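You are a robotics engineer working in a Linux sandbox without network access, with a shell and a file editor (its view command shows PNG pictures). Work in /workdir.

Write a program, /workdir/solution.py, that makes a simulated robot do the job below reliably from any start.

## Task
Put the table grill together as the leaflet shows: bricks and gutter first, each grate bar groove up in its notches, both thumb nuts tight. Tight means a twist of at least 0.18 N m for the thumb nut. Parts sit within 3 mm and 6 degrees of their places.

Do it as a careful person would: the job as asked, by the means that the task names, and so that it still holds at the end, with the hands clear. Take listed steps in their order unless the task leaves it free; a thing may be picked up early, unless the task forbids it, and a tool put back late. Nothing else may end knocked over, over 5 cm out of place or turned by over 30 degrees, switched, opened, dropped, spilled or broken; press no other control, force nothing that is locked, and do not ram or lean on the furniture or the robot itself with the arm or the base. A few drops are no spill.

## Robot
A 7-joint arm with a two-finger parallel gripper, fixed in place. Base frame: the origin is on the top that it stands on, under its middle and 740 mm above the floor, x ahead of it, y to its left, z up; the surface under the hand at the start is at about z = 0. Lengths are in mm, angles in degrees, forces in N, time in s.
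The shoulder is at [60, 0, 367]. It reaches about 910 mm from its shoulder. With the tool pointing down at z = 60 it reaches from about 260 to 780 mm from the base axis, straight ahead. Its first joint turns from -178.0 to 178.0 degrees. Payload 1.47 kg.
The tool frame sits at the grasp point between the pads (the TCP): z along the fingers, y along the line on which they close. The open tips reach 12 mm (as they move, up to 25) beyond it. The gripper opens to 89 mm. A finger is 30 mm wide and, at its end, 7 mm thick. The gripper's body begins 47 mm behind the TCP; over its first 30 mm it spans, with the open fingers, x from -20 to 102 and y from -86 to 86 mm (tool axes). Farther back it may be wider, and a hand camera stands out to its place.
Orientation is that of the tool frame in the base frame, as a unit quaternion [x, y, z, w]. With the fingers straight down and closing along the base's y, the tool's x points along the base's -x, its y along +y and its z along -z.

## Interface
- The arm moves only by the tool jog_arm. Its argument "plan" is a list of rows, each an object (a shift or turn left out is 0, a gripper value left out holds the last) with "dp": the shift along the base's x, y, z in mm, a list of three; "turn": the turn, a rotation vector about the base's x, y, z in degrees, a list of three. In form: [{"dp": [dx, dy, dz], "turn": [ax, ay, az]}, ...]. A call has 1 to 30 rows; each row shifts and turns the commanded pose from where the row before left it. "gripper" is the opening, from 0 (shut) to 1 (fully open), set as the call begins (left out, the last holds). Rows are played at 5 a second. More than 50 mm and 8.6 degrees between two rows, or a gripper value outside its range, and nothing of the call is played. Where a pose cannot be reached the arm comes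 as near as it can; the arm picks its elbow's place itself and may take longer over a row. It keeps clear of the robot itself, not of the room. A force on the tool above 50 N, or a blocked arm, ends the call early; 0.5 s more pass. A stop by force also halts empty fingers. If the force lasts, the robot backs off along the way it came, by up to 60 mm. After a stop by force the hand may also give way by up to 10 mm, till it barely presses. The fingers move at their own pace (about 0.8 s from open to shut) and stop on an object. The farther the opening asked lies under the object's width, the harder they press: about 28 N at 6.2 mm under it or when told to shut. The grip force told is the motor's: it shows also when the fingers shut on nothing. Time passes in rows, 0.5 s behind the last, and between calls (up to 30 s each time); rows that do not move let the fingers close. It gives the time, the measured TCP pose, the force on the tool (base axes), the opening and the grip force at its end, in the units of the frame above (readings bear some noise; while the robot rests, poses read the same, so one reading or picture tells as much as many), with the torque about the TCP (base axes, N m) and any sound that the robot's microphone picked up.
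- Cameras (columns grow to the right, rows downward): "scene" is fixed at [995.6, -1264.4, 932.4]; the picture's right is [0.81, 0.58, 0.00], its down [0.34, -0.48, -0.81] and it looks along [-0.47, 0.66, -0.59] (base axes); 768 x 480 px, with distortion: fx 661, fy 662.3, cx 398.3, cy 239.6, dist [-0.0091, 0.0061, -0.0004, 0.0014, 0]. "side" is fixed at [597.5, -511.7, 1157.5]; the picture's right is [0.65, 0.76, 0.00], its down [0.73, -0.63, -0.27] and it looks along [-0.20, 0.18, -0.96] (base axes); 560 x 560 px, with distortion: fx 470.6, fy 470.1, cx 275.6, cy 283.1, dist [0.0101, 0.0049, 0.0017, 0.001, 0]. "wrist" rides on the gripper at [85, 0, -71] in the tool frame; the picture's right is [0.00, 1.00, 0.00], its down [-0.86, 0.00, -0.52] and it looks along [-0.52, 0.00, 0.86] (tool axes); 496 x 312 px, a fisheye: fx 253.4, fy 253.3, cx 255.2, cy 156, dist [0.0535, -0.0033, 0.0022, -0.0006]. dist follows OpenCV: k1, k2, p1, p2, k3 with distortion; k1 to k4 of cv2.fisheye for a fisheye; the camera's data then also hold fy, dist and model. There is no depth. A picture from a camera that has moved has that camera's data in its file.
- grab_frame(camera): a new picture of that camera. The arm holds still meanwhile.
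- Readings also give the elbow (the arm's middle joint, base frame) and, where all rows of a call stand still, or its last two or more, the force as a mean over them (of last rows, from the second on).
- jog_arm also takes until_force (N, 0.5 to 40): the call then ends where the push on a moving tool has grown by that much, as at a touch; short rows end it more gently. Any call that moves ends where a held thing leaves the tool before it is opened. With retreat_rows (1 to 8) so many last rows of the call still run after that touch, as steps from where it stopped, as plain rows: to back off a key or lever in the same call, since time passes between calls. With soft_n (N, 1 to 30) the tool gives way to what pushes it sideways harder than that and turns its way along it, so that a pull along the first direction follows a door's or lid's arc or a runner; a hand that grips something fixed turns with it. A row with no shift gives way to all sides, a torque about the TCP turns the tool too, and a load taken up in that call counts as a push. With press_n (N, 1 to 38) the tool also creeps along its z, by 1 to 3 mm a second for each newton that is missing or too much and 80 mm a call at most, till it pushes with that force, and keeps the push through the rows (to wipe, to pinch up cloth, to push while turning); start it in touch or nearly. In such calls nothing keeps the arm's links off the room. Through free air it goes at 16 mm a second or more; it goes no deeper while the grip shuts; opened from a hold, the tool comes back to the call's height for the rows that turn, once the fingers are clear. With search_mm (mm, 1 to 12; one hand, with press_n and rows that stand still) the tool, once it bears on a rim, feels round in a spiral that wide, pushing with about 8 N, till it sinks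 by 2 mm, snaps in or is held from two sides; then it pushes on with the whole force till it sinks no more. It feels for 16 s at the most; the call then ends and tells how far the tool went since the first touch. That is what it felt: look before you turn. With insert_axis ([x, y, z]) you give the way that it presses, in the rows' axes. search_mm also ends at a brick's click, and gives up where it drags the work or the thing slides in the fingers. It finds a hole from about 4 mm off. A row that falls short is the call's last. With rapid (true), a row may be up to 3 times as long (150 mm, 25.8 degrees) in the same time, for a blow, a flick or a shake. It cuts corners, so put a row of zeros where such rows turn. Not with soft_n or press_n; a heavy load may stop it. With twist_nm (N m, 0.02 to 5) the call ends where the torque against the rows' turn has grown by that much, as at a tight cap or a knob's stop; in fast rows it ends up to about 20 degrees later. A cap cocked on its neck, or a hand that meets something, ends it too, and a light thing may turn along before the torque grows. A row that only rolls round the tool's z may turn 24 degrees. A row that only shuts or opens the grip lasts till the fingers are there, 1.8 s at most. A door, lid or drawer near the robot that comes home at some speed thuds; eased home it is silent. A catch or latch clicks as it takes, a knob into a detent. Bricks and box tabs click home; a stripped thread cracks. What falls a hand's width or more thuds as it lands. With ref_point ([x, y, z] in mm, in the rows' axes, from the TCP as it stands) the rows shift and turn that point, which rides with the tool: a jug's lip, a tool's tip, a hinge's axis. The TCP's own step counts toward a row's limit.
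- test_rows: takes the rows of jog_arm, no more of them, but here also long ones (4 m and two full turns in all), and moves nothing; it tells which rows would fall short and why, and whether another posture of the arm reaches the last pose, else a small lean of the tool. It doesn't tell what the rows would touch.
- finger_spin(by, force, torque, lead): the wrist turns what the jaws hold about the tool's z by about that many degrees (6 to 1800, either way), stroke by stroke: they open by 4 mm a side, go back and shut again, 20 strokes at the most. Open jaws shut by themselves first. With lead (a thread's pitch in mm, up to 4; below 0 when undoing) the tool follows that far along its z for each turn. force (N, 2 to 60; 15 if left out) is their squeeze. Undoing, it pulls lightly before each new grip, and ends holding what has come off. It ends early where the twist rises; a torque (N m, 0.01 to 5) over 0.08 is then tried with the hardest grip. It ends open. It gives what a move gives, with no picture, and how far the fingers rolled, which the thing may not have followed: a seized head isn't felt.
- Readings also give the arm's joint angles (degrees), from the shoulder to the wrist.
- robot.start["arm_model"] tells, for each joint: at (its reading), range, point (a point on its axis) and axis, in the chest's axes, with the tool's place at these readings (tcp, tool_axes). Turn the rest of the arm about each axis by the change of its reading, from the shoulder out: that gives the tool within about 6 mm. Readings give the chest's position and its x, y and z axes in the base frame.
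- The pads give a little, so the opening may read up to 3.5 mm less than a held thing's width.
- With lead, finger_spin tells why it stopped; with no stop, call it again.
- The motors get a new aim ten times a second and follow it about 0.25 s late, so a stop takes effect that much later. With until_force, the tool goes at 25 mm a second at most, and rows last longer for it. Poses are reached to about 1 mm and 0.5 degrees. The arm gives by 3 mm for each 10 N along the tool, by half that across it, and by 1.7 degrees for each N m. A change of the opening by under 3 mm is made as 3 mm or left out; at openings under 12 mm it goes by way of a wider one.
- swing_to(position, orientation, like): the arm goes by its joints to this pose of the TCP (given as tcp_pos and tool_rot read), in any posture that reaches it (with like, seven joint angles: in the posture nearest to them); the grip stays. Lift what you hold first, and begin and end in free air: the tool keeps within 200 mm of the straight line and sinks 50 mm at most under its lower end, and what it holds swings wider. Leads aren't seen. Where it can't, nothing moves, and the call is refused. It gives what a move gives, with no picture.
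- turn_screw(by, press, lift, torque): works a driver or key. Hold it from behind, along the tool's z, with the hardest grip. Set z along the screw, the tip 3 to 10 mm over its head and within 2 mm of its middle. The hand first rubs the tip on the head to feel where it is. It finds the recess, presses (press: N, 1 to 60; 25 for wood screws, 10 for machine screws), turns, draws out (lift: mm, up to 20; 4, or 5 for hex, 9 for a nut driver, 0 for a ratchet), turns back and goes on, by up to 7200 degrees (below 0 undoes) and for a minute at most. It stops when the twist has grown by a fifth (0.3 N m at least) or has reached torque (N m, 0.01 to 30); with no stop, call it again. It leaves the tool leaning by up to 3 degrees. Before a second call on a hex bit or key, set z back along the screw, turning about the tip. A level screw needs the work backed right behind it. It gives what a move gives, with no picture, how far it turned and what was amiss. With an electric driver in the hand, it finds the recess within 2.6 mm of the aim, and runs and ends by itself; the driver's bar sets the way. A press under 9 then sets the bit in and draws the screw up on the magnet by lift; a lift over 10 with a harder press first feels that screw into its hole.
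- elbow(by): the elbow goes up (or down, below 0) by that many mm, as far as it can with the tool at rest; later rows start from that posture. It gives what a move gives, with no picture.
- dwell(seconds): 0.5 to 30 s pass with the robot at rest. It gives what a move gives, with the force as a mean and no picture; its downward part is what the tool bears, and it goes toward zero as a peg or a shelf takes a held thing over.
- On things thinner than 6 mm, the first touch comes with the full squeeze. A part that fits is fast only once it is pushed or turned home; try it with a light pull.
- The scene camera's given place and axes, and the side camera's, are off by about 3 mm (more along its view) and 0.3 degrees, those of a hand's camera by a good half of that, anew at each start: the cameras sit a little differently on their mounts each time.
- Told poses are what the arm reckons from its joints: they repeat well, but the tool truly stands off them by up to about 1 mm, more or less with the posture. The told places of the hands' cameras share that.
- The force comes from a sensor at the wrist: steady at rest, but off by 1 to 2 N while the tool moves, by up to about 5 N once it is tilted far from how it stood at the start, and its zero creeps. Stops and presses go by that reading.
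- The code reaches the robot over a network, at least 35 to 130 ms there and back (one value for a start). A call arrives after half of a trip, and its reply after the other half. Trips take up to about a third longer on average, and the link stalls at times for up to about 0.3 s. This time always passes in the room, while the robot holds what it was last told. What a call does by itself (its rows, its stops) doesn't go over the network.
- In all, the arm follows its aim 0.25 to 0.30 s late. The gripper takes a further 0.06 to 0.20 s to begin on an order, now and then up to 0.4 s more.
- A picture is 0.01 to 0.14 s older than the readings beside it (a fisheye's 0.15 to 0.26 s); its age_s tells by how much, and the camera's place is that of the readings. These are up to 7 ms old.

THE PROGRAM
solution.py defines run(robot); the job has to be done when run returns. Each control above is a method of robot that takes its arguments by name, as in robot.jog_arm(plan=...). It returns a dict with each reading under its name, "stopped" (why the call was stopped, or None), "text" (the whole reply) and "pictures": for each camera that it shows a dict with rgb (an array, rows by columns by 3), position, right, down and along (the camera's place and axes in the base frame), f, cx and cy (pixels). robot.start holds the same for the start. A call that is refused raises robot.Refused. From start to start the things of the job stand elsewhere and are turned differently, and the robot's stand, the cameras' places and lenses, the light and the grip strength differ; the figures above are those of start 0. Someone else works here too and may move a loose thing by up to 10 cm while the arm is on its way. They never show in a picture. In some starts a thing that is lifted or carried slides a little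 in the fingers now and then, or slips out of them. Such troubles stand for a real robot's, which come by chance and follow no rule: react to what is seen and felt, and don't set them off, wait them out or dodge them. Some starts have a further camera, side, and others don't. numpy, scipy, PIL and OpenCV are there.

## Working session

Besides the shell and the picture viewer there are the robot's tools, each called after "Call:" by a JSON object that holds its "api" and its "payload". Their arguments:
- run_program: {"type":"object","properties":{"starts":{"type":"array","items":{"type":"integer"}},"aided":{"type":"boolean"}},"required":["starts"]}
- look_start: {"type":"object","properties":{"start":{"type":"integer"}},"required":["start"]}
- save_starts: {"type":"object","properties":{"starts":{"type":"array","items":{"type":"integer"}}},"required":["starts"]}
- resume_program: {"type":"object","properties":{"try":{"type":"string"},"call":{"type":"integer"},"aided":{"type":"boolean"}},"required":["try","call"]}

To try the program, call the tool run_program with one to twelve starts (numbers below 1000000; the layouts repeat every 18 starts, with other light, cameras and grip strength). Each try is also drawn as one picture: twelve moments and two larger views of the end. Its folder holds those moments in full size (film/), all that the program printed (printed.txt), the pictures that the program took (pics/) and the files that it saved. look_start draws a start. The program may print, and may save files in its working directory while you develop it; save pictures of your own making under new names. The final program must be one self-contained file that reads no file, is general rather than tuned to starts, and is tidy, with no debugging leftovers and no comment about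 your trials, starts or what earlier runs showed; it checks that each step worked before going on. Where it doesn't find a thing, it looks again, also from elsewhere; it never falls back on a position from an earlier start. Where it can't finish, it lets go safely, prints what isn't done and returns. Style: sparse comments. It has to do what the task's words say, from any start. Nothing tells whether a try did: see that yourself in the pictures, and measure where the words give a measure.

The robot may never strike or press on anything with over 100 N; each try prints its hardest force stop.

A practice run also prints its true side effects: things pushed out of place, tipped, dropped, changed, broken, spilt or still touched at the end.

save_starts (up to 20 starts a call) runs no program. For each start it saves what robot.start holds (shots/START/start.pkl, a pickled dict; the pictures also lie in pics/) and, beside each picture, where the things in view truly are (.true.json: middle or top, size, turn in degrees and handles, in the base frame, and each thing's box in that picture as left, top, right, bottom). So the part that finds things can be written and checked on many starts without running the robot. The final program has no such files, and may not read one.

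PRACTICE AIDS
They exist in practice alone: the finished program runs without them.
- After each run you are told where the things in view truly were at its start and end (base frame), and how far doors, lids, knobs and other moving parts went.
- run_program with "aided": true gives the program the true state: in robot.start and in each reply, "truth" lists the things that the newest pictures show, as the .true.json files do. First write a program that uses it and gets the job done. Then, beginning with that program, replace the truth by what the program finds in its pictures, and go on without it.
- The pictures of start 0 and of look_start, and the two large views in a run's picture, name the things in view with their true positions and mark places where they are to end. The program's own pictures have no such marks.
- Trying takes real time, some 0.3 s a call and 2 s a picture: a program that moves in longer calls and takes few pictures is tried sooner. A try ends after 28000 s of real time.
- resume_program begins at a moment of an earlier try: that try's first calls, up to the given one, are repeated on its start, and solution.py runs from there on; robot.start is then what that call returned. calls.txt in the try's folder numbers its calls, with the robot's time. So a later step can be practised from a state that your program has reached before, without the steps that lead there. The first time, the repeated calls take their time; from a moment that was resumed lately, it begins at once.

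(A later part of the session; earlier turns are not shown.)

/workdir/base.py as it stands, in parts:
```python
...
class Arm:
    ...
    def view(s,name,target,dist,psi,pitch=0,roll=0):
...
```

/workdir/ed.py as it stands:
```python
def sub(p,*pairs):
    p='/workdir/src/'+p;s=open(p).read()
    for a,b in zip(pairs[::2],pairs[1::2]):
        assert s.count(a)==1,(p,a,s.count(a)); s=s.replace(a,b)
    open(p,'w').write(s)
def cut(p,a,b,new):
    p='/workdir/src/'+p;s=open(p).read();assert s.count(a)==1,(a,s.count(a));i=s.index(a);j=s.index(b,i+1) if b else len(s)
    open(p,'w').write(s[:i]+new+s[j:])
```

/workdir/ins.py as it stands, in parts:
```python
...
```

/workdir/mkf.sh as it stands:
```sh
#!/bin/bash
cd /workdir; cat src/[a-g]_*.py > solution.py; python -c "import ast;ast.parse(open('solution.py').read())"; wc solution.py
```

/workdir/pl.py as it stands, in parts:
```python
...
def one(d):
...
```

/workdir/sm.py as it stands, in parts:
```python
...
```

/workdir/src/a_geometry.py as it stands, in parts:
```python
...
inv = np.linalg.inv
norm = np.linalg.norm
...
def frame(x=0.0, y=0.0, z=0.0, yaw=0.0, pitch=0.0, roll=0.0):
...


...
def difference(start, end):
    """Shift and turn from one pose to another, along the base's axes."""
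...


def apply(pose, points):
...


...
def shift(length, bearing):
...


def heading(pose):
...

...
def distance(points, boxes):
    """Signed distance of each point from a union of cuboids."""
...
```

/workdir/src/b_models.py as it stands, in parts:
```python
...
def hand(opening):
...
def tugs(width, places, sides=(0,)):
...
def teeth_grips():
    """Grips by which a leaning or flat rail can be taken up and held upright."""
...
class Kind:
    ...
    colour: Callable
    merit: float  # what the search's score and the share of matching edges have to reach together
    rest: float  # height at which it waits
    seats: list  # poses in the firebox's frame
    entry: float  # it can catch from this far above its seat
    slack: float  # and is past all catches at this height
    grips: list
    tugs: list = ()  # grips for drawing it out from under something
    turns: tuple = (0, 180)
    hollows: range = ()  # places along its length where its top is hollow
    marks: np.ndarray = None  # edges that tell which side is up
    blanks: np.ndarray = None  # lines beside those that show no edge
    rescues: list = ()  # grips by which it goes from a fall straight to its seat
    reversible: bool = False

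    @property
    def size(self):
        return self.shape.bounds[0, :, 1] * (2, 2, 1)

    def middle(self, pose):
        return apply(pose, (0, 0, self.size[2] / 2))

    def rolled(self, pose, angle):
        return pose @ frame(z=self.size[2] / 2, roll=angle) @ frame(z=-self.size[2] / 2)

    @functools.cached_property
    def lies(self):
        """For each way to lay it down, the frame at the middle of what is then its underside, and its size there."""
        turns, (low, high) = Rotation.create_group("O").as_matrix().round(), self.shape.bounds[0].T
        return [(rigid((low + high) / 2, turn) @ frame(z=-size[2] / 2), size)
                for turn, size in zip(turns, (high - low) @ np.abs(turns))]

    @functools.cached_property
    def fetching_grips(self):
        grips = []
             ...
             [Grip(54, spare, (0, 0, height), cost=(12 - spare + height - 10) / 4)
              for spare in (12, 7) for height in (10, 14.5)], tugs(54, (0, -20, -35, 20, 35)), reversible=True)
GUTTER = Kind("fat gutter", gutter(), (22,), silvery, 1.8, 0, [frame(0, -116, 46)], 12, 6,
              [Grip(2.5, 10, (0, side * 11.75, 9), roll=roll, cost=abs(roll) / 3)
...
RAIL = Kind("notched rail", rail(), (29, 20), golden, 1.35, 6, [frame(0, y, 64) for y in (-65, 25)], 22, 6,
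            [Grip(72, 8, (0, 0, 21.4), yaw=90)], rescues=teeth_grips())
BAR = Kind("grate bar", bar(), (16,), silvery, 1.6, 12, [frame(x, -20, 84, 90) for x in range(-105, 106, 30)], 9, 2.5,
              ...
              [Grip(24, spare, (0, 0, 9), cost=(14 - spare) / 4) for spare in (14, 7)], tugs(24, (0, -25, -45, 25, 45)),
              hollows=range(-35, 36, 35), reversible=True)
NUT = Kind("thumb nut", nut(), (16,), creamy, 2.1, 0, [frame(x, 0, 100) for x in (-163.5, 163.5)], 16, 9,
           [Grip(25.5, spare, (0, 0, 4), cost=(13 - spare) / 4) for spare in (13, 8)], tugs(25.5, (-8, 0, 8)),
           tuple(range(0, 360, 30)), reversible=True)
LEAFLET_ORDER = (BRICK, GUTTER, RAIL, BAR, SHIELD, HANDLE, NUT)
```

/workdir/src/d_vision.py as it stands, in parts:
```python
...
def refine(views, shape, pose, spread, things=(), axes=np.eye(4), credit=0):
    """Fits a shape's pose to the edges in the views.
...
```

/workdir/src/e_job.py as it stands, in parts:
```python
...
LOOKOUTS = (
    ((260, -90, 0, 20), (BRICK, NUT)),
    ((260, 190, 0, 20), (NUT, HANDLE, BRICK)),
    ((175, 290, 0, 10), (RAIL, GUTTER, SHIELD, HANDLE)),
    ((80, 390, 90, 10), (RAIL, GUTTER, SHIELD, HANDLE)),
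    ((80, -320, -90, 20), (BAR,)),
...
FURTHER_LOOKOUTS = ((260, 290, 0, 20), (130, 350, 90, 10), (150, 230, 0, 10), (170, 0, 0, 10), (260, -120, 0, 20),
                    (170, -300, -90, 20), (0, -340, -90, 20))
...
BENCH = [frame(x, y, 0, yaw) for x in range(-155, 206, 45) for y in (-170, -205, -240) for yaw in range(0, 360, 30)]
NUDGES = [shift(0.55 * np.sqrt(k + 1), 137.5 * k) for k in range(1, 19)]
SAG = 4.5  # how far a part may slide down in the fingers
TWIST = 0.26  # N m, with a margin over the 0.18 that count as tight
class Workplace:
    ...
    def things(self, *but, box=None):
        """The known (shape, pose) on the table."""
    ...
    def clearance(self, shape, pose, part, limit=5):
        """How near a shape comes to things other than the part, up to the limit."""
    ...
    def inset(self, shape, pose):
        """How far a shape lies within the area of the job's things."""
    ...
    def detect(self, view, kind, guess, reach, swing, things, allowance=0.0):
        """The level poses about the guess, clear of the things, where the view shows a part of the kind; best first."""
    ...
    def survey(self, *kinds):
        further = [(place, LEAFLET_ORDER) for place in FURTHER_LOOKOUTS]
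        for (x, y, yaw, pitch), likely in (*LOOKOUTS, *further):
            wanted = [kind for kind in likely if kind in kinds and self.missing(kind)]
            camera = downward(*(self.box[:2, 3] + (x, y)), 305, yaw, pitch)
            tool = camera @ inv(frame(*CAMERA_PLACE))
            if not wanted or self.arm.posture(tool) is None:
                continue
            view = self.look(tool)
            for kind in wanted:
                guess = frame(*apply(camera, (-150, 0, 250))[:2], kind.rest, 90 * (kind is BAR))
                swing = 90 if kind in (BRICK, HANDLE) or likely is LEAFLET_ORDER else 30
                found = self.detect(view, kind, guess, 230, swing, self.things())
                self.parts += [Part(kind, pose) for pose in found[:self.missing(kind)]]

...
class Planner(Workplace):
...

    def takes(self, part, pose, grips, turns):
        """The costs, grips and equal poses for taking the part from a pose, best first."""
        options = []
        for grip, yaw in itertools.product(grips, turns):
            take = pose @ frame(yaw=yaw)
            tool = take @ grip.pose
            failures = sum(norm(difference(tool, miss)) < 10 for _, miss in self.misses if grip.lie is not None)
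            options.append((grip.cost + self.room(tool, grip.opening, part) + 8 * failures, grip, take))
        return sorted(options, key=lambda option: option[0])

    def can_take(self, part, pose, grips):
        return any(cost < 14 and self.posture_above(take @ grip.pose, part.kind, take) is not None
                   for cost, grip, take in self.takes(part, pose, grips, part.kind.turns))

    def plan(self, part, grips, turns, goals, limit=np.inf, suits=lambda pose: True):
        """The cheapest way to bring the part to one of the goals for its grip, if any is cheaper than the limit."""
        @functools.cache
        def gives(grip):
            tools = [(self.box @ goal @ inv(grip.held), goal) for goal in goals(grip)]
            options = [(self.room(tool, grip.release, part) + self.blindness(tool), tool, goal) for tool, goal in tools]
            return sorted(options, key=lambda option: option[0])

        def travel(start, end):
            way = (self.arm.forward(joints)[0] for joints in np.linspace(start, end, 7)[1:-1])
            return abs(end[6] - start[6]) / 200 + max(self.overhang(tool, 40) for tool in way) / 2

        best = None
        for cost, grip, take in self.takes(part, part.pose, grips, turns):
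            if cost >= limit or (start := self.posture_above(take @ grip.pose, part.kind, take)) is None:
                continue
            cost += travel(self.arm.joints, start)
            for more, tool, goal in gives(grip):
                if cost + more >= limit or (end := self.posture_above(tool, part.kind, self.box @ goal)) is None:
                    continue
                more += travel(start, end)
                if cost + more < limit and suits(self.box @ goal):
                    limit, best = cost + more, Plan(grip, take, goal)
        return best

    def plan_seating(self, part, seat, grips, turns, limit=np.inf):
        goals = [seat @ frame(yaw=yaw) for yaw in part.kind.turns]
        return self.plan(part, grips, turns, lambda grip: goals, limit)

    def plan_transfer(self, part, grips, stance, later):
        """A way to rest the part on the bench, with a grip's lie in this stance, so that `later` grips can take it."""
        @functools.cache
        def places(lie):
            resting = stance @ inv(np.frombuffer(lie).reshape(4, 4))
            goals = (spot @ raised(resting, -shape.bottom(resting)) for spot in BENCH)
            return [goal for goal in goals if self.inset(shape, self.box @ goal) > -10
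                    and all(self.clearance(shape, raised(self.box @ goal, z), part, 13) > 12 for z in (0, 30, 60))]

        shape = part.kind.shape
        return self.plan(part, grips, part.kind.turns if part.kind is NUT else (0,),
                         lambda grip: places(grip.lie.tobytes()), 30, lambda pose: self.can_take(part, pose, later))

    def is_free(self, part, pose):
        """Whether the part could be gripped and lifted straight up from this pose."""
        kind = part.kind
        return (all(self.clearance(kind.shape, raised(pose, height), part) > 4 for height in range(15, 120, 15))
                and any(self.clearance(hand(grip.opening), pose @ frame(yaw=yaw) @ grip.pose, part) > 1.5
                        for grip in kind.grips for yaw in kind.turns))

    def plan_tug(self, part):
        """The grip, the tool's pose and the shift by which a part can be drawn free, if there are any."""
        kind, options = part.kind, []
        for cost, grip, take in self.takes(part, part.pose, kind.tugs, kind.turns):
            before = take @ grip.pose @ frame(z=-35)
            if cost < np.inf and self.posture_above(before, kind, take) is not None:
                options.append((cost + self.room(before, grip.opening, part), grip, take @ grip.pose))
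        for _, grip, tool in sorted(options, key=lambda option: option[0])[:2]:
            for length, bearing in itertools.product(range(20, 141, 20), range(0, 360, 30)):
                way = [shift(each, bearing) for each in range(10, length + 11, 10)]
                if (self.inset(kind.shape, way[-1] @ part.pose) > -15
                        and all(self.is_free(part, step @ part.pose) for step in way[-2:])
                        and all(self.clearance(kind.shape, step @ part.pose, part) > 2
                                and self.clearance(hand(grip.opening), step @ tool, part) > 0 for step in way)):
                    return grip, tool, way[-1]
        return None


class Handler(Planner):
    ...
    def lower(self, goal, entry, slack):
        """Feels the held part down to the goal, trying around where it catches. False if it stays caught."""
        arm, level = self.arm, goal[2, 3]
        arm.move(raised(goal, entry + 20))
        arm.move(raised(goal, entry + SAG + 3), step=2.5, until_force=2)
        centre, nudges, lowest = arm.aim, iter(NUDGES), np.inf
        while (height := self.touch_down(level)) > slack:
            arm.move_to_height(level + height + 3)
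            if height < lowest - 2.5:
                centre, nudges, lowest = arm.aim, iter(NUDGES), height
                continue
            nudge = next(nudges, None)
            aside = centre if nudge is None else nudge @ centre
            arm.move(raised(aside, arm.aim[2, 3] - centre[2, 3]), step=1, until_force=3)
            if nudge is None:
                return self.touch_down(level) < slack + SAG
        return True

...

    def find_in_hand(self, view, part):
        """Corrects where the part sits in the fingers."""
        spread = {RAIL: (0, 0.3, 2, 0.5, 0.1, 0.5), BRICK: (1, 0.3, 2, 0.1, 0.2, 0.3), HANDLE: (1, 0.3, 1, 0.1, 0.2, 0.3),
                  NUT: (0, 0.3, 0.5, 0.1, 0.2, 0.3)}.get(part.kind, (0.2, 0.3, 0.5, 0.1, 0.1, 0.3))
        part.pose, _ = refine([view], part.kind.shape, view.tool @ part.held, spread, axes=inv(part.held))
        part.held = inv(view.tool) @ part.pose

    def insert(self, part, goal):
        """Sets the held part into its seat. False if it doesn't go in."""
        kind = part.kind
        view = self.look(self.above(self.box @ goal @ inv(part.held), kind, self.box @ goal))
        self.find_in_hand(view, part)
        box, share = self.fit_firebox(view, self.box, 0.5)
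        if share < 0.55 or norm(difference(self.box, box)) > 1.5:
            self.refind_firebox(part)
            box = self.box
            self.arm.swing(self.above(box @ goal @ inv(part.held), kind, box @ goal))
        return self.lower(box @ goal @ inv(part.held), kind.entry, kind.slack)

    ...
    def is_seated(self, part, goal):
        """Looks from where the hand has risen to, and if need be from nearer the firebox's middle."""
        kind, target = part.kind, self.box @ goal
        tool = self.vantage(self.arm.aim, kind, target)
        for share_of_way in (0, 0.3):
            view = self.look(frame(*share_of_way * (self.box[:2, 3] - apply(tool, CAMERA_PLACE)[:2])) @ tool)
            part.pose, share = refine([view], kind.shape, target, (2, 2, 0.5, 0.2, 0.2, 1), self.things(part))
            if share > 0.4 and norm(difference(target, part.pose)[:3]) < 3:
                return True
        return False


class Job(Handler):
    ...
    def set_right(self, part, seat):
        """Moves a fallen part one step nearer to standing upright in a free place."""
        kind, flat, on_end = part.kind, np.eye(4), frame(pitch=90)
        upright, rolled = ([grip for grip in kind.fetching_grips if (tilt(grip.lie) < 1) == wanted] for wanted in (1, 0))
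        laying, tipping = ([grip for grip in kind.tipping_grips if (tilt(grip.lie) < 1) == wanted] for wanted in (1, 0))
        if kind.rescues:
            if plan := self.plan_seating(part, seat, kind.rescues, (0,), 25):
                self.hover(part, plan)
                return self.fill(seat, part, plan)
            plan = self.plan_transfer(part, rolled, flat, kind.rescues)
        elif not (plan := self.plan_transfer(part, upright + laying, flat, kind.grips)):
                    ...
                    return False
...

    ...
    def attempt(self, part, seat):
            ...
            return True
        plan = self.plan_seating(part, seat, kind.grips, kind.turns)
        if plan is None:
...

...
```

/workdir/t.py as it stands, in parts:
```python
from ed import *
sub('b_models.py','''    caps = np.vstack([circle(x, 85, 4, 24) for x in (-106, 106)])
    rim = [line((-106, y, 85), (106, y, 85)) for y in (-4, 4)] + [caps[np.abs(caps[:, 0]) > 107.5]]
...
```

```bash
cd /workdir && python sm.py 030; grep -v '^    #' runs/030_start40/log.txt | grep -E 'FELL|SIGHT|TRANSFER|SETTLED|plan|HELD|PUT|DONE|discover|settle' | head -70 | cut -c1-200
```

```text
22 firLOST,.1 firLOST,.1 fir1 gut1 rai2 rai8 bar1 bar1 bar1 bar1 bar1 bar1 bar1 bar1 shi3 han1 han1 nut1 nut4 |  []
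      FELL 34 firebrick from [ 531. -467.   24.]
      FELL 77 firebrick from [ 504. -377.   24.]
23 fir1 fir4 fir1 gut5 rai1 rai1 bar1 bar1 bar1 bar1 bar1 bar1 barLOST,.1 bar1 shi21!,2,PB,.4 han1 hanLOST,.1 nut1 nutNH,..4 |  []
      FELL 332 grate bar from [ 257. -631.  120.]
      FELL 542 handle from [516.  60. 120.]
29 firLOST,.1,PB,.1 fir1 firLOST,.1 gut1 rai1 rai1 bar1 bar1 bar1 bar1 bar1 bar1 bar1 bar1 shi12 han1 | .LOST,(LEANT) ['<run_path>.Trouble: the arm was stopped on its way: the arm was blocked; the commanded pose is now the measured one']
      FELL 35 firebrick from [ 456. -506.  155.]
      FELL 142 firebrick from [ 471. -341.  156.]
      FELL 530 handle from [ 440. -125.  156.]
31 firNH,..1 firR,.1 fir1 gut3 rai2 raiNH,.9 bar1 bar1 bar1 bar1 bar1 bar1 bar1 bar1 shi4 han1 han(LEANT)(LEANT)(LEANT)2 nut2 nut4 |  []
33 fir1 firNH,..1 fir1 gut1 rai1 rai11 bar1 bar1 bar1 bar1 bar1 bar1 bar1 barLOST,.1 shi3 han1 han1 nut3 nut1 |  []
      FELL 376 grate bar from [ 181. -646.   36.]
36 fir1 fir1 fir1 gut21!,32,PB,.DR,.4 rai7 rai1 bar1 bar1 bar.1 bar2 bar1 bar1 bar1 bar.2 | .1,NS,.. ['<run_path>.Trouble: a wind shield has fallen where it cannot be taken up']
      FELL 453 grate bar from [ 414. -613.   12.]
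      FELL 584 grate bar from [342.  58.  12.]
      FELL 724 wind shield from [ 168. -288.   65.]
40 fir5 firLOST,...1,PB,...1,PB,...1,PB,...1,PB,...1,PB,.1,PB,.1 fir1 gut21!,1,PB,.9 rai9 rai11 bar5 bar2 bar21 bar1 bar1 bar1 bar1 bar1 shi21!,1,PB,.NH,.21!,1,PB,.5 han1 han3 nut9 nut4 |  []
      FELL 70 firebrick from [ 359. -388.  159.]
41 fir1 firLOST,.LOST,.1,PB,.6 fir1 gut1 rai2 raiNH,.1 bar2 bar1 bar1 bar1 bar1 bar1 bar2 bar1 shi4 han1 han1 nut1 nut4 |  []
      FELL 59 firebrick from [ 361. -402.  160.]
  plan firebrick grip 1 take psi 178 give psi -85
  HELD True
DONE firebrick call 58 real 109
  plan firebrick grip 1 take psi 168 give psi 95
  HELD True
FELL 70 firebrick from [ 359. -388.  159.]
  discover [0.75 0.74 0.74 0.74 0.73 0.72 0.72 0.71 0.7  0.7 ]
  settle 0.88
SIGHT firebrick True [74, 77, 80] [ 262.4 -380.9   60.9] h 37 tilt 85 y_z 0.99 true ([263.0, -380.0, 61.0], -143.0, 95)
  discover [0.94 0.68 0.68 0.66 0.66 0.63 0.62 0.61 0.61 0.6 ]
  settle 0.88
SIGHT firebrick True [84, 87, 90] [ 262.7 -381.3   61.3] h 37 tilt 84 y_z 0.99 true ([263.0, -380.0, 61.0], -143.0, 95)
SETTLED False False
  plan firebrick None
  plan firebrick None
  plan firebrick grip 975 take psi 37 give psi 125
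  HELD True
PUT BACK
TRANSFER True [ 472.5 -393.3   27. ] h 125 tilt 90 y_z 1.00
  discover [1.37 1.08 0.9  0.88 0.86 0.82 0.81 0.78 0.75 0.74]
  settle 0.92
SIGHT firebrick True [114, 117, 120] [ 470.6 -394.1   25.5] h 124 tilt 90 y_z -1.00 true ([471.0, -393.0, 27.0], -56.0, 90)
SETTLED False False
  plan firebrick None
  plan firebrick None
  plan firebrick grip 765 take psi 124 give psi 125
  HELD True
PUT BACK
TRANSFER True [ 472.5 -393.3   27. ] h 125 tilt 90 y_z -1.00
  discover [1.38 1.08 0.88 0.87 0.86 0.86 0.84 0.82 0.77 0.75]
  settle 0.93
SIGHT firebrick True [145, 148, 151] [ 471.4 -394.    25.5] h 124 tilt 89 y_z -1.00 true ([472.0, -393.0, 27.0], -56.0, 90)
SETTLED False False
  plan firebrick None
  plan firebrick None
  plan firebrick grip 750 take psi 124 give psi 125
  HELD True
PUT BACK
TRANSFER True [ 472.5 -393.3   27. ] h 125 tilt 90 y_z -1.00
  discover [1.37 1.08 1.07 0.91 0.9  0.89 0.84 0.83 0.8  0.76]
  settle 0.92
SIGHT firebrick True [176, 179, 182] [ 471.6 -393.8   25.7] h 125 tilt 89 y_z -1.00 true ([472.0, -393.0, 27.0], -55.0, 90)
SETTLED False False
  plan firebrick None
  plan firebrick None
  plan firebrick grip 750 take psi 125 give psi 125
  HELD True
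PUT BACK
TRANSFER True [ 472.5 -393.3   27. ] h 125 tilt 90 y_z -1.00
  discover [1.37 1.06 1.06 0.88 0.86 0.85 0.85 0.78 0.75 0.75]
  settle 0.92
SIGHT firebrick True [206, 209, 212] [ 471.3 -394.1   26. ] h 124 tilt 90 y_z -1.00 true ([472.0, -393.0, 27.0], -55.0, 90)
SETTLED False False
  plan firebrick None
  plan firebrick None
  plan firebrick grip 765 take psi 124 give psi 125
  HELD True
PUT BACK
TRANSFER True [ 472.5 -393.3   27. ] h 125 tilt 90 y_z -1.00
  discover [1.36 1.15 1.07 0.96 0.89 0.85 0.84 0.84 0.79 0.76]
  settle 0.92
SIGHT firebrick True [237, 240, 243] [ 472.2 -393.7   25.6] h 125 tilt 90 y_z 1.00 true ([472.0, -393.0, 27.0], -55.0, 90)
SETTLED False False
  plan firebrick grip 306 take psi 35 give psi -85
  HELD True
PUT BACK
TRANSFER True [ 507.4 -390.5   11. ] h 5 tilt 0 y_z -0.00
  discover [1.39 1.22 0.98 0.98 0.98 0.98 0.93 0.92 0.92 0.9 ]
  settle 0.87
SIGHT firebrick True [268, 271, 274] [ 507.9 -390.4    9. ] h 4 tilt 0 y_z 0.00 true ([507.0, -390.0, 11.0], -176.0, 180)
```

```bash
cd /workdir && python ins.py 028,029,030 gutter shield | cut -c1-190
```

```text
gutter
028_start37 [ 0.13 -11.74 23.63] yaw -0 tilt 0 |  0.06  [-0. 0.61 0.32 -0.02 0. -0.04]  | box 0.88 -0.05 |  [-0.24 -0.35 -0.56]  T 1
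030_start22 [-1.19 10.97 23.53] yaw 0 tilt 0 |  0.06  [-0. 0.29 0.63 0. -0.03 0.15]  | box 0.79 -0.12 |  [-0.11 -0.17 -0.69]  T 1
030_start23 [ 0.98 11.72 24.02] yaw -0 tilt 0 |  0.07  [-0. -0.19 0.96 0.02 -0.04 -0.18]  | box 0.79 -0.08 |  [ 0.65 -0.57 1. ]  T 5
030_start29 [ 0.38 11.73 21.38] yaw -1 tilt 0 |  0.07  [-0. 0.18 0.82 0.01 -0.02 0.32]  | box 0.87 -0.05 |  [ 0.09 -0.01 0.08]  T 1
030_start31 [ 1.98 -11.29 23.19] yaw 0 tilt 0 |  0.06  [ 0. -0.01 -0.52 -0.01 0.01 0.18]  | box 0.68 -0.04 |  [0.4 0.42 0.75]  T 3
030_start33 [-0.23 11.88 25.47] yaw 0 tilt 0 |  0.06  [-0. -0.09 1.33 0.02 -0.05 0.05]  | box 0.80 -0.08 |  [-0.17 0.42 0.24]  T 1
030_start36 [-0.75 11.56 26.68] yaw 0 tilt 7 |  0.02  [ 0. -0.23 0.05 0.01 0. -0.07]  | box 0.55 0.07 |  [-1.47 -0.25 16.53]  F 21
030_start36 [-1.23 11.73 23.07] yaw 0 tilt 0 |  0.08  [ 0. 0.28 -0.73 -0.02 0.02 -0.06]  | box 0.58 0.08 |  [-1.15 -0.38 3.03]  T 4
030_start40 [ 1.74 -12.47 23.86] yaw -0 tilt 0 |  0.06  [ 0. -0.31 -0.43 0.02 0. 0.17]  | box 0.86 -0.28 |  [-1.69 -0.48 11.03]  F 21
030_start40 [ 2.73 -12.6 23.46] yaw -0 tilt 0 |  0.06  [ 0. -0.16 -0.3 0.01 0. 0.17]  | box 0.80 -0.28 |  [-1.63 0.15 -0.54]  T 9
030_start41 [-0.62 12.34 21.18] yaw 0 tilt 0 |  0.07  [-0. -0.17 0.79 0.02 -0.02 0.2 ]  | box 0.88 -0.1 |  [ 0.57 -0.02 -0.02]  T 1
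shield
030_start22 [-0.98 -0.54 50.9 ] yaw 1 tilt 0 |  0.02  [-0. 0.44 0.15 -0.01 -0.01 0.13]  | box 0.63 -0.01 |  [0.69 0.25 0.43]  T 3
030_start23 [ 0.08 -0.7 50.3 ] yaw -0 tilt 0 |  0.02  [-0. 0.09 0.21 -0. -0.01 -0.1 ]  | box 0.71 0.06 |  [-1.81 -0.32 32.53]  F 21
030_start23 [ 0.98 -0.29 50.4 ] yaw -0 tilt 0 |  0.02  [-0. 0.23 0.2 -0. -0.01 -0.13]  | box 0.74 0.04 |  [0.46 0.24 0.14]  T 4
030_start29 [-28.81 -0.26 50.62] yaw -0 tilt 0 |  0.66  [ 0.03 -0.14 0.12 0. -0. -0.16]  | box 0.73 -0.02 |  [ 0.88 -0.49 0.14]  T 12
030_start31 [ 1.4 0.16 51.9 ] yaw 0 tilt 0 |  0.02  [ 0. -0.26 -0.05 0.01 0. 0.1 ]  | box 0.53 -0.02 |  [0.79 0.19 0.79]  T 4
030_start33 [ 2.5 0.09 50.1 ] yaw 0 tilt 0 |  0.02  [-0. 0. 0.04 -0. -0. 0.13]  | box 0.61 0.07 |  [0.52 0.51 0.36]  T 3
030_start36 [-0.69 -0.07 52.2 ] yaw 0 tilt 0 |  0.02  [-0. 0.03 0.09 -0. -0. 0.01]  | box 0.62 0.09 |  [-0.41 0.1 0.02]  T 1
030_start40 [ 2. -0.1 50.61] yaw -1 tilt 0 |  0.02  [ 0. 0.02 -0.02 -0. -0. 0.02]  | box 0.63 0.06 |  [-1.68 -0.26 39.92]  F 21
030_start40 [-0.89 -0.34 50.2 ] yaw -1 tilt 0 |  0.02  [-0. 0.04 -0.02 -0. -0. 0.02]  | box 0.58 0.12 |  [-0.95 0.09 32.41]  F 21
030_start40 [-0.26 0.17 54.6 ] yaw 0 tilt 0 |  0.02  [-0. -0.04 0.26 0. -0.01 0.05]  | box 0.51 0.12 |  [ 0.75 -0.71 3.83]  T 5
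030_start41 [ 1. 0.24 50.7 ] yaw 0 tilt 1 |  0.02  [-0. 0.04 0.16 -0. -0.01 0.05]  | box 0.80 -0.07 |  [-0.05 0.37 0.14]  T 4
```

```bash
cd /workdir && python - <<'E'
import re
for r,name in (('030_start23','shield'),('030_start40','shield'),('030_start40','gutter'),('030_start29','shield')):
    L=[l for l in open(f'runs/{r}/log.txt') if not l.startswith('    #')]
    for i,l in enumerate(L):
        if l.startswith('  INHAND') and name in l:
            j=i
            while not L[j].startswith('  LOWER'): j+=1
            print(r,name,L[j].strip())
            for x in L[i:j]:
                if 'TRY' in x: print(re.sub(r' +',' ',x.rstrip()).replace('TRY uvz',''))
            if r=='030_start40' and name=='gutter': break
E
```

```text
030_start23 shield LOWER False 21
  [ 0.28 -0.04 34.43] rot [-0.02 -0.15 0.29] F [-0.09 -0.11 -1.8 ] M [ 0.03 -0.02 -0. ]
  [ 0.19 -0.15 34.63] rot [-0.02 -0.15 0.29] F [-0.29 -0.13 -1.8 ] M [ 0.01 -0.05 -0.01]
  [ 0.66 0.2 33.73] rot [-0.02 -0.15 0.21] F [-0.19 -0.12 -2.1 ] M [ 0.02 -0.03 0. ]
  [-0.83 -0.03 34.03] rot [-0.02 -0.15 0.29] F [-0.28 -0.23 -1.8 ] M [ 0.04 -0.05 0. ]
  [ 1.22 -0.46 33.43] rot [-0.02 -0.15 0.21] F [-0.12 0.19 -1.2 ] M [ 0.09 -0. -0.06]
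  [-0.68 0.58 34.03] rot [-0.03 0.02 0.21] F [-0.3 -0.03 -1.7 ] M [ 0.01 -0.01 -0.01]
  [-0.63 -1.12 33.73] rot [-0.1 -0.07 0.29] F [-0.29 -0.13 -1.9 ] M [ 0.02 -0.05 0. ]
  [ 0.83 0.51 33.53] rot [-0.02 -0.15 0.21] F [-0.5 -0.04 -1.8 ] M [ 0.02 -0.08 0. ]
  [-1.78 0.49 33.33] rot [-0.02 -0.15 0.29] F [-0.2 -0.02 -1.8 ] M [ 0. -0.05 0. ]
  [ 0.79 -1.3 33.63] rot [-0.02 -0.15 0.21] F [-0.62 0.25 -2. ] M [ 0.03 -0.07 0. ]
  [ 0.07 1.25 32.93] rot [-0.02 -0.15 0.21] F [-0.3 -0.03 -1.5 ] M [ 0.02 -0.03 0. ]
  [-2.15 -0.95 32.83] rot [-0.02 -0.15 0.21] F [-0.22 0.18 -1.7 ] M [ 0.03 -0.03 -0.01]
  [ 1.64 -0.72 32.13] rot [-0.03 0.02 0.21] F [ 0.15 0.61 -1.5 ] M [ 0.02 0. -0.06]
  [-1.82 0.98 32.93] rot [-0.02 -0.15 0.29] F [-0.19 -0.12 -1.7 ] M [ 0.01 -0.03 0. ]
  [-0.16 -1.98 34.33] rot [-0.02 -0.15 0.29] F [-0.42 0.16 -2. ] M [ 0.01 -0.06 0. ]
  [ 0.86 1.32 33.03] rot [-0.02 -0.15 0.21] F [-0.29 -0.13 -1.9 ] M [ 0.02 -0.06 0. ]
  [-2.81 -0.31 32.63] rot [-0.02 -0.15 0.29] F [-0.51 0.06 -1.7 ] M [-0.01 -0.07 0. ]
  [ 0.69 -1.31 33.73] rot [-0.02 -0.15 0.29] F [-0.23 0.28 -2.1 ] M [ 0.02 -0.06 0. ]
  [-1.21 2.04 32.73] rot [-0.02 -0.15 0.29] F [-0.61 0.05 -2. ] M [-0. -0.09 0. ]
  [-2.99 -1.73 33.93] rot [-0.02 -0.15 0.29] F [-0.55 0.55 -1.8 ] M [-0.02 -0.07 0. ]
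  [-1.81 -0.32 32.53] rot [-0.03 0.02 0.21] F [-0.32 0.17 -1.6 ] M [ 0. -0.02 -0.01]
030_start23 shield LOWER True 4
  [ 0.14 -0.57 34.44] rot [-0.02 0.02 0.1 ] F [-0.71 0.04 -1.6 ] M [ 0.02 -0.11 -0.01]
  [-0.02 0.12 34.64] rot [-0.02 0.02 0.1 ] F [-0.49 -0.14 -1.9 ] M [ 0.02 -0.09 0. ]
  [ 0.23 0.63 15.24] rot [-0.19 0.01 0.1 ] F [-0.41 -1.04 -1.9 ] M [ 0.01 -0.09 -0.08]
  [0.46 0.24 0.14] rot [-0.02 0.02 0.1 ] F [-0.48 -0.24 -2. ] M [-0. -0.08 -0.02]
030_start40 shield LOWER False 21
  [-0.07 -0.09 41.62] rot [0.04 0.18 0.07] F [-0.31 -0.18 -1.7 ] M [ 0.01 -0.03 0.01]
  [-0.29 -0.37 41.32] rot [0.04 0.18 0.07] F [-0.31 -0.18 -1.5 ] M [ 0.02 -0.03 0. ]
  [ 0.4 0.67 41.32] rot [0.04 0.18 0.07] F [-0.72 -0.24 -2.1 ] M [ 0.01 -0.1 0. ]
  [-1.17 -0.1 41.32] rot [0.04 0.18 0.07] F [-0.42 -0.27 -1.9 ] M [ 0.03 -0.06 0.01]
  [ 0.52 -0.24 40.92] rot [0.04 0.18 0.07] F [-0.42 -0.27 -1.9 ] M [ 0.04 -0.05 0.01]
  [-0.46 1.24 40.92] rot [ 0.04 0.18 -0.09] F [-0.83 -0.34 -1.9 ] M [ 0.01 -0.1 0. ]
  [-0.91 -0.62 40.82] rot [ 0.04 0.18 -0.09] F [-0.52 -0.26 -1.8 ] M [ 0.02 -0.07 0. ]
  [ 1.35 0.09 40.62] rot [ 0.04 0.18 -0.09] F [-0.82 -0.24 -1.7 ] M [ 0.01 -0.11 0.01]
  [-1.19 0.9 40.62] rot [ 0.04 0.18 -0.09] F [-0.82 -0.24 -1.9 ] M [ 0. -0.12 0.02]
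  [ 0.16 -2.22 42.52] rot [ 0.04 0.18 -0.09] F [-0.63 -0.35 -2.1 ] M [ 0.02 -0.09 0.01]
  [ 0.54 1.16 40.72] rot [ 0.04 0.18 -0.09] F [-0.51 -0.16 -2.1 ] M [-0.01 -0.08 0.01]
  [-2.13 -0.83 40.02] rot [ 0.05 0.34 -0.09] F [-0.62 -0.25 -1.1 ] M [0.01 0.02 0.02]
  [ 1.37 -0.91 40.92] rot [-0.06 -0.38 0.07] F [-0.53 -0.36 -2. ] M [ 0.02 -0.07 0. ]
  [-1.37 1.12 40.92] rot [-0.05 -0.22 -0.09] F [-0.7 -0.04 -1.6 ] M [-0.02 -0.09 0.01]
  [-0.91 -1.83 42.02] rot [-0.05 -0.22 -0.09] F [-0.72 -0.24 -2.1 ] M [ 0.02 -0.11 0.01]
  [ 0.82 0.94 40.52] rot [-0.05 -0.22 -0.09] F [-0.61 -0.15 -1.5 ] M [ 0.01 -0.07 -0.01]
  [-3.46 0.08 40.32] rot [-0.05 -0.06 -0.09] F [-0.32 -0.28 -1.1 ] M [ 0.03 -0.02 0.01]
  [-0.18 -1.49 40.42] rot [ 0.03 -0.14 -0.09] F [-0.8 -0.04 -2.1 ] M [ 0.06 -0.13 0.04]
  [-0.92 1.78 40.12] rot [-0.05 -0.06 -0.09] F [-0.31 -0.18 -1.3 ] M [ 0.03 -0.03 0. ]
  [-3.28 -1.34 40.02] rot [-0.05 -0.22 -0.09] F [-0.6 -0.05 -1.5 ] M [ 0.07 -0.09 0.04]
  [-1.68 -0.26 39.92] rot [-0.05 -0.22 -0.09] F [-0.83 -0.34 -1.6 ] M [ 0.03 -0.1 0. ]
030_start40 shield LOWER False 21
  [-0.19 -0.37 34.11] rot [-0.03 0.26 -0.15] F [-0.73 -0.34 -1.2 ] M [ 0.03 -0.04 0. ]
  [-0.16 -0.07 34.21] rot [-0.04 0.1 -0.15] F [-0.64 -0.45 -1.8 ] M [ 0.04 -0.08 0.01]
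  [ 0.19 0.5 33.91] rot [-0.03 0.26 -0.15] F [-0.64 -0.55 -1.4 ] M [ 0.07 -0.05 0. ]
  [-1.1 0.71 34.31] rot [-0.04 0.1 -0.15] F [-0.84 -0.53 -1.7 ] M [ 0.06 -0.11 0.01]
  [ 0.81 -0.45 33.71] rot [-0.03 0.26 -0.15] F [-0.63 -0.35 -1.6 ] M [ 0.04 -0.07 0. ]
  [-0.36 1.25 33.61] rot [-0.04 0.1 -0.15] F [-0.55 -0.56 -1.7 ] M [ 0.05 -0.08 0.01]
  [-1.33 -0.88 33.51] rot [-0.04 0.1 -0.15] F [-0.63 -0.35 -1.8 ] M [ 0.04 -0.07 0.01]
  [ 0.94 -0.06 33.11] rot [-0.03 0.26 -0.15] F [-0.65 -0.65 -1.4 ] M [ 0.06 -0.07 0. ]
  [-1.72 0.55 33.21] rot [-0.04 0.1 -0.15] F [-0.64 -0.45 -1.5 ] M [ 0.04 -0.06 0.01]
  [ 0.81 -1.65 36.01] rot [ 0.04 0.18 -0.07] F [-0.52 -0.26 -1.5 ] M [ 0.05 -0.1 0.03]
  [ 0.52 0.88 33.41] rot [-0.04 0.1 -0.15] F [-0.43 -0.37 -1.8 ] M [ 0.03 -0.04 0.01]
  [-1.83 -0.84 33.11] rot [-0.04 0.1 -0.15] F [-0.56 -0.76 -1.8 ] M [ 0.08 -0.08 0.01]
  [ 1.17 -0.98 32.71] rot [-0.03 0.26 0.01] F [-0.33 -0.38 -1.3 ] M [0.04 0.01 0.01]
  [-1.15 1.31 32.81] rot [-0.03 0.26 -0.15] F [-0.65 -0.65 -1. ] M [-0.01 0. -0.02]
  [-0.7 -1.74 32.81] rot [ 0.04 0.18 -0.15] F [-0.28 0.22 -1.8 ] M [ 0.05 -0.05 0.06]
  [ 1.14 1.13 33.01] rot [-0.04 0.1 -0.15] F [-0.33 -0.38 -1.7 ] M [ 0.04 -0.03 0.01]
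  [-2.72 0.54 32.81] rot [-0.04 0.1 -0.15] F [-0.33 -0.38 -1.7 ] M [ 0.04 -0.03 0.02]
  [ 0.82 -1.56 32.61] rot [0.04 0.18 0.01] F [-0.32 -0.28 -1.8 ] M [ 0.04 -0.04 0.02]
  [-0.31 1.75 33.31] rot [ 0.04 0.18 -0.15] F [-0.33 -0.38 -1.7 ] M [ 0.03 -0.04 0.02]
  [-2.69 -1.57 32.51] rot [ 0.04 0.18 -0.15] F [-0.11 -0.19 -1.3 ] M [0.05 0.05 0.05]
  [-0.95 0.09 32.41] rot [ 0.04 0.18 -0.15] F [-0.04 -0.5 -1.6 ] M [0.05 0.03 0.02]
030_start40 shield LOWER True 5
  [ 0.29 0.25 37.63] rot [-0.13 -0.15 0.02] F [ 0.08 -0.31 -2. ] M [0.01 0.01 0.01]
  [-0.12 0.19 37.73] rot [-0.05 -0.23 0.02] F [ 0.07 -0.41 -2. ] M [0.03 0.04 0.02]
  [ 0.52 0.54 36.33] rot [-0.05 -0.23 0.02] F [-0.16 -0.79 -2. ] M [ 0.09 -0.02 0. ]
  [-1.4 0.39 37.53] rot [-0.05 -0.23 0.11] F [-0.05 -0.6 -1.8 ] M [0.06 0.02 0. ]
  [ 0.75 -0.71 3.83] rot [-0.13 -0.15 0.11] F [-0.32 -0.28 -1.9 ] M [ 0.01 -0.03 -0.01]
030_start40 gutter LOWER False 21
  [-0.08 -0.41 10.43] rot [-0.2 -0.22 -0.22] F [ 0.38 -0.23 0. ] M [ 0.02 -0.02 0.03]
  [ 0.35 -0.15 10.73] rot [-0.19 -0.06 -0.22] F [ 0.09 -0.11 -0.7 ] M [-0.01 0.02 -0. ]
  [ 0.34 1.06 11.33] rot [-0.19 -0.06 -0.22] F [ 0.19 -0.12 -0.9 ] M [-0.01 0.03 0.01]
  [-0.88 -0.45 11.03] rot [-0.11 0.02 -0.22] F [0.51 0.16 1.1 ] M [0.02 0.08 0.01]
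  [ 0.39 -0.85 10.53] rot [-0.28 -0.3 -0.22] F [ 0.4 -0.03 -0.2 ] M [-0.04 -0.02 -0. ]
  [-0.68 0.84 10.73] rot [-0.1 0.18 -0.22] F [-0.02 -0.2 0.3 ] M [0.03 0.12 0.01]
  [-1.4 -0.71 11.03] rot [-0.19 -0.06 -0.06] F [ 0.18 -0.32 -0.3 ] M [0.01 0.1 0.03]
  [ 1.35 -0.13 10.73] rot [-0.27 -0.13 -0.22] F [ 0.19 -0.12 -0.3 ] M [-0.02 0. -0. ]
  [-1.95 0.04 11.03] rot [-0.11 0.02 -0.22] F [ 0.19 -0.12 0.4 ] M [ 0.03 0.22 -0.01]
  [-0.4 -1.99 11.13] rot [-0.11 0.02 -0.06] F [ 0.38 -0.23 -0.4 ] M [0. 0.15 0.02]
  [-0.07 0.89 10.83] rot [-0.11 0.02 -0.22] F [ 0.39 -0.13 0.1 ] M [ 0.05 0.13 -0.01]
  [-2.53 -1.02 11.03] rot [-0.19 -0.06 -0.22] F [ 0.3 -0.02 -0.2 ] M [-0.03 0.13 0.03]
  [ 0.96 -1.2 10.73] rot [-0.11 -0.14 -0.22] F [ 0.19 -0.12 -0.3 ] M [-0.01 -0.02 0.01]
  [-1.05 1.17 11.13] rot [-0.11 0.02 -0.22] F [ 0.3 -0.02 -0.3 ] M [-0. 0.1 -0. ]
  [-1.51 -2. 11.23] rot [-0.19 -0.06 -0.22] F [-0.09 0.11 0.2 ] M [ 0.01 0.13 -0.02]
  [ 1.04 1. 10.83] rot [-0.11 0.02 -0.22] F [ 0.2 -0.02 0.2 ] M [-0. 0.12 0.01]
  [-3.22 0.44 10.72] rot [-0.11 0.02 -0.06] F [ 0. -0. -0.2] M [-0.02 0.06 0.01]
  [ 0.29 -2.05 11.13] rot [-0.19 -0.06 -0.22] F [-0.02 -0.3 -0.5 ] M [-0.01 0.07 0.03]
  [-0.7 1.84 10.73] rot [-0.18 0.11 -0.22] F [-0.12 -0.19 -0.3 ] M [0.03 0.08 0.02]
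  [-3.1 -1.87 10.93] rot [-0.19 -0.06 -0.22] F [-0.21 -0.08 0.1 ] M [-0. -0.03 0.02]
  [-1.69 -0.48 11.03] rot [-0.19 -0.06 -0.22] F [ 0.1 -0.01 0.2 ] M [-0.02 0.14 0.01]
030_start29 shield LOWER True 12
  [-0.25 -0.05 34.04] rot [0.15 0.15 0.07] F [-0.04 0.7 -2.7 ] M [-0.08 0.08 -0. ]
  [-0.05 -0.04 34.34] rot [0.22 0.24 0.07] F [-0.04 0.6 -2.6 ] M [-0.06 0.07 -0. ]
  [ 0.23 0.38 30.54] rot [0.22 0.24 0.07] F [ 0.06 0.6 -2.5 ] M [-0.06 0.08 -0. ]
  [ 0.02 0.47 30.84] rot [0.15 0.15 0.07] F [ 0.06 0.7 -2.5 ] M [-0.08 0.09 -0.01]
  [ 0.7 0.91 30.64] rot [0.22 0.24 0.07] F [-0.24 0.59 -2.6 ] M [-0.06 0.05 -0.01]
  [ 0.24 0.08 30.64] rot [0.15 0.15 0.15] F [ 0.77 0.45 -1.7 ] M [-0.03 0.08 -0.01]
  [ 0.84 0.12 30.24] rot [0.15 0.15 0.07] F [-0.04 0.6 -2.5 ] M [-0.06 0.08 -0. ]
  [ 0.15 1.58 31.34] rot [0.15 0.15 0.07] F [ 0.06 0.7 -2.4 ] M [-0.08 0.09 -0.01]
  [-0.74 -0.28 34.44] rot [0.06 0.23 0.07] F [ 0.16 0.61 -2.7 ] M [-0.08 0.1 -0.01]
  [ 1.97 1.39 30.54] rot [-0.02 0.31 -0.01] F [ 0.11 -0.09 -2.9 ] M [-0.17 0.14 -0.11]
  [ 0.04 1.77 33.94] rot [0.15 0.15 0.07] F [ 0.06 0.7 -2.6 ] M [-0.09 0.09 -0.01]
  [ 0.88 -0.49 0.14] rot [0.06 0.23 0.15] F [ 0.09 0.21 -2.5 ] M [-0.02 0.1 -0.01]
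```

```bash
cd /workdir && cp -r src src_old032 && python - <<'E'
from ed import *
# survey: last resort with an allowance
sub('e_job.py','''        further = [(place, LEAFLET_ORDER) for place in FURTHER_LOOKOUTS]
        for (x, y, yaw, pitch), likely in (*LOOKOUTS, *further):
''','''        """Looks for the missing parts of these kinds: where they tend to lie, elsewhere, then less strictly."""
        strict, lenient = ([(*lookout, allowance) for lookout in LOOKOUTS] for allowance in (0, 0.15))
        further = [(place, LEAFLET_ORDER, 0) for place in FURTHER_LOOKOUTS]
        for (x, y, yaw, pitch), likely, allowance in strict + further + lenient:
''','found = self.detect(view, kind, guess, 230, swing, self.things())','found = self.detect(view, kind, guess, 230, swing, self.things(), allowance)',
'''NUDGES = [shift(0.55 * np.sqrt(k + 1), 137.5 * k) for k in range(1, 19)]
''','''# Where to try a part that catches: a spiral, drawn out along the fingers' pads, with small turns.
NUDGES = [frame(*0.36 * k ** 0.55 * np.array([1.3 * np.cos(2.4 * k), 0.75 * np.sin(2.4 * k)]),
                yaw=min(0.04 * k, 0.45) * np.sin(1.7 * k)) for k in range(2, 52)]
''','''            aside = centre if nudge is None else nudge @ centre
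''','''            pivot = frame(*centre[:3, 3], heading(centre))
            aside = centre if nudge is None else pivot @ nudge @ inv(pivot) @ centre
''',
'''            part.pose, share = refine([view], kind.shape, target, (2, 2, 0.5, 0.2, 0.2, 1), self.things(part))
            if share > 0.4 and norm(difference(target, part.pose)[:3]) < 3:''',
'''            part.pose, share = refine([view], kind.shape, target, (1, 2, 0.5, 0.2, 0.2, 1), self.things(part),
                                      credit=20)
            if share > 0.4 and norm(difference(target, part.pose)[:3]) < 4:''')
cut('e_job.py','    def find_in_hand','    def insert','''    def find_in_hand(self, view, part):
        """Corrects where the part sits in the fingers, if it is of a kind that shows this."""
        part.pose = view.tool @ part.held
        if part.kind.play:
            part.pose, _ = refine([view], part.kind.shape, part.pose, part.kind.play, axes=inv(part.held))
            part.held = inv(view.tool) @ part.pose

''')
sub('b_models.py','''    turns: tuple = (0, 180)
''','''    turns: tuple = (0, 180)
    play: tuple = ()  # how far it may sit off in the fingers, along and about the tool's axes
''','''tugs(54, (0, -20, -35, 20, 35)), reversible=True)''','''tugs(54, (0, -20, -35, 20, 35)),
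             play=(1, 0.3, 2, 0.1, 0.2, 0.3), reversible=True)''',
'''yaw=90)], rescues=teeth_grips())''','''yaw=90)], play=(0, 0.3, 2, 0.5, 0.1, 0.5), rescues=teeth_grips())''',
'''              hollows=range(-35, 36, 35), reversible=True)''','''              play=(1, 0.3, 1, 0.1, 0.2, 0.3), hollows=range(-35, 36, 35), reversible=True)''',
'''           tuple(range(0, 360, 30)), reversible=True)''','''           tuple(range(0, 360, 30)), play=(0, 0.3, 0.5, 0.1, 0.2, 0.3), reversible=True)''',
'''    @functools.cached_property
    def lies(self):''','''    def twins(self, pose):
        """The poses, turned about its upright axis, in which it looks the same as in this one."""
        return [pose @ frame(yaw=yaw) for yaw in self.turns]

    @functools.cached_property
    def lies(self):''')
sub('e_job.py','''    def takes(self, part, pose, grips, turns):
        """The costs, grips and equal poses for taking the part from a pose, best first."""
        options = []
        for grip, yaw in itertools.product(grips, turns):
            take = pose @ frame(yaw=yaw)
''','''    def takes(self, part, poses, grips):
        """The costs, grips and poses for taking the part, given the equal poses in which it lies; best first."""
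        options = []
        for grip, take in itertools.product(grips, poses):
''','self.takes(part, pose, grips, part.kind.turns))','self.takes(part, part.kind.twins(pose), grips))',
'def plan(self, part, grips, turns, goals,','def plan(self, part, grips, poses, goals,',
'self.takes(part, part.pose, grips, turns):','self.takes(part, poses, grips):',
'''    def plan_seating(self, part, seat, grips, turns, limit=np.inf):
        goals = [seat @ frame(yaw=yaw) for yaw in part.kind.turns]
        return self.plan(part, grips, turns, lambda grip: goals, limit)
''','''    def plan_seating(self, part, seat, grips, limit=np.inf):
        return self.plan(part, grips, part.kind.twins(part.pose), lambda grip: part.kind.twins(seat), limit)
''','''            return [goal for goal in goals if self.inset(shape, self.box @ goal) > -10
                    and all(''','''            return [goal for goal in goals if self.inset(shape, self.box @ goal) > -10 and is_new(self.box @ goal)
                    and all(''',
'''        shape = part.kind.shape
        return self.plan(part, grips, part.kind.turns if part.kind is NUT else (0,),
                         lambda grip: places(grip.lie.tobytes()), 30, lambda pose: self.can_take(part, pose, later))
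''','''        def is_new(pose):
            return max(distance(apply(inv(part.pose) @ pose, shape.corners), shape.bounds)) > 10

        kind, shape = part.kind, part.kind.shape
        poses = kind.twins(part.pose) if kind is NUT else [part.pose]
        poses += [kind.rolled(pose, 180) for pose in poses if kind.reversible]
        return self.plan(part, grips, poses, lambda grip: places(grip.lie.tobytes()), 30,
                         lambda pose: self.can_take(part, pose, later))
''','''                and any(self.clearance(hand(grip.opening), pose @ frame(yaw=yaw) @ grip.pose, part) > 1.5
                        for grip in kind.grips for yaw in kind.turns))''','''                and any(self.clearance(hand(grip.opening), twin @ grip.pose, part) > 1.5
                        for grip in kind.grips for twin in kind.twins(pose)))''',
'self.takes(part, part.pose, kind.tugs, kind.turns)','self.takes(part, kind.twins(part.pose), kind.tugs)',
'self.plan_seating(part, seat, kind.rescues, (0,), 25)','self.plan_seating(part, seat, kind.rescues, 25)',
'self.plan_seating(part, seat, kind.grips, kind.turns)','self.plan_seating(part, seat, kind.grips)')
E
grep -n "turns" src/*.py | cut -c1-150; cat off.py pl.py
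```

```text
src/b_models.py:151:    turns: tuple = (0, 180)
src/b_models.py:171:        return [pose @ frame(yaw=yaw) for yaw in self.turns]
src/b_models.py:176:        turns, (low, high) = Rotation.create_group("O").as_matrix().round(), self.shape.bounds[0].T
src/b_models.py:178:                for turn, size in zip(turns, (high - low) @ np.abs(turns))]
src/d_vision.py:97:    Returns the pose and the share of its edges that the picture shows: of the long ones or the ends, whichever is less.
src/d_vision.py:203:    turns = int(swing * np.radians(radius) / (1.5 * CELL) + 0.5)
src/d_vision.py:204:    yaws = heading(guess) + (np.linspace(-swing, swing, 2 * turns + 1) if turns else np.zeros(1))
src/d_wfallen.py:40:        turns, middles = poses[:, :3, :3], poses[:, None, :3, 3]
src/d_wfallen.py:41:        corners = self.cast(CORNERS * self.half @ turns.transpose(0, 2, 1) + middles)
src/d_wfallen.py:42:        eye, faces = (self.eye - middles) @ turns, CORNERS[EDGES].sum(1) / 2
src/d_wfallen.py:63:    turns = Rotation.from_euler("ZYX", angles, degrees=True).as_matrix() @ lies
src/d_wfallen.py:64:    heights = np.abs(turns[:, 2]) @ half + 100 * random.random(count) ** 2
src/d_wfallen.py:65:    return rigid(np.c_[spot + random.normal(0, 55, (count, 2)), heights], turns)
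src/d_wfallen.py:122:    """Fits a fallen part by its upper edges, as its sides may mirror the table. Returns the pose and its contrast."""
src/e_job.py:19:# Where to try a part that catches: a spiral, drawn out along the fingers' pads, with small turns.
src/e_job.py:382:        """Lowers the tool toward this level until it bears. Returns how far above it that is."""
exec(open('/workdir/dev.py').read().split("if __name__")[0])
def loadjob(s):
    if isinstance(s,str): s=pickle.load(open(s,'rb'))
    job=Job.__new__(Job);arm=job.arm=Arm.__new__(Arm);arm.model,arm.chest=s['model'],s['chest'];arm.aim=arm.pose=s['aim'];arm.joints=arm.posture(s['aim']);job.misses=[]
    job.correction, job.box, job.area = s['correction'], s['box'], s['area']
    job.parts = [Part(LEAFLET_ORDER[k], p, None if q is None else min(LEAFLET_ORDER[k].seats, key=lambda x: norm(x - q))) for k, p, q in s['parts']]
    job.racks=[(BAR_RACK if r[0] else RAIL_RACK,r[1]) if isinstance(r,tuple) else (RAIL_RACK,r) for r in s['racks']]
    if not any(isinstance(r,tuple) for r in s['racks']): job.racks+=[(BAR_RACK,p.pose) for p in job.loose(BAR)]
    return job
def firststate(d): return sorted(glob.glob(d+'/state*.pkl'))[0]
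exec(open('/workdir/off.py').read())
from multiprocessing import Pool
def one(d):
    job=loadjob(firststate(d));out=[]
    for kind in LEAFLET_ORDER:
        for seat in kind.seats:
            if not job.loose(kind): out.append('none');continue
            part=max(job.loose(kind),key=lambda e:norm(e.pose[:2,3]));t=''
            try:
                if kind.tugs and not job.is_free(part,part.pose) and (tug:=job.plan_tug(part)):
                    g,tool,ch=tug;t=f'tug{kind.tugs.index(g)}{ch[:2,3].round()}';part.pose=ch@part.pose
                p=job.plan_seating(part,seat,kind.grips,kind.turns)
                a=job.clearance(hand(p.grip.opening),p.take@p.grip.pose,part);b=job.clearance(hand(p.grip.release),job.box@p.goal@inv(p.grip.held),part)
                out.append(f'{t}{kind.name[-3:]}{kind.grips.index(p.grip)}/{heading(job.box@p.goal@p.grip.pose):.0f}'+(f'({a:.0f},{b:.0f})' if min(a,b)<1.5 else ''))
            except Trouble as e: out.append(str(e))
            part.seat=seat
    return d.split('/')[-1]+' '+' '.join(out)
ds=[d for r in sys.argv[1:] for d in sorted(glob.glob(f'/workdir/runs/{r}*'))]
with Pool(2) as p: print(*p.map(one,ds,1),sep='\n')
```

```bash
cd /workdir && sed -i 's/kind.grips,kind.turns)/kind.grips)/' pl.py && ./mkf.sh && python -m pyflakes solution.py 2>&1 | head; time python pl.py 030_start2 | cut -c1-400
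```

```text
 1496  9443 74902 solution.py
python3.13: No module named pyflakes
030_start22 ick1/-85 ick1/95 ick1/-85 ter3/-85 ail0/-175 ail0/-175 bar2/-175(1,-1) bar1/-175(2,-0) bar1/-175(1,-0) bar0/-175(2,1) bar0/-175(2,1) bar0/-175(1,1) bar0/5(2,1) bar0/5(5,1) eld0/-85 dle0/-175 dle0/-175 nut0/-175 nut0/-55
030_start23 ick1/-95 ick1/85 ick1/-95 ter3/-95 ail0/-5 ail0/175 bar1/175(2,-0) bar1/175(1,-0) bar1/175(2,-0) bar0/175(2,1) bar0/175(1,1) bar0/-5(2,1) bar0/-5(1,1) bar0/-5(5,1) eld0/-95 dle0/175 dle0/-5 nut0/175 nut0/-95
030_start29 ick1/-93 ick1/87 ick1/-93 ter3/-93 ail0/177 ail0/177 bar1/177(2,-0) bar1/177(2,-0) bar1/177(2,-0) bar0/177(2,1) bar0/177(2,1) bar0/-3(2,1) bar0/-3(2,1) bar0/-3(5,1) eld2/-93 dle0/177 dle0/177 nut0/177 nut0/-63
real	0m6.835s
user	0m9.753s
sys	0m0.201s
```

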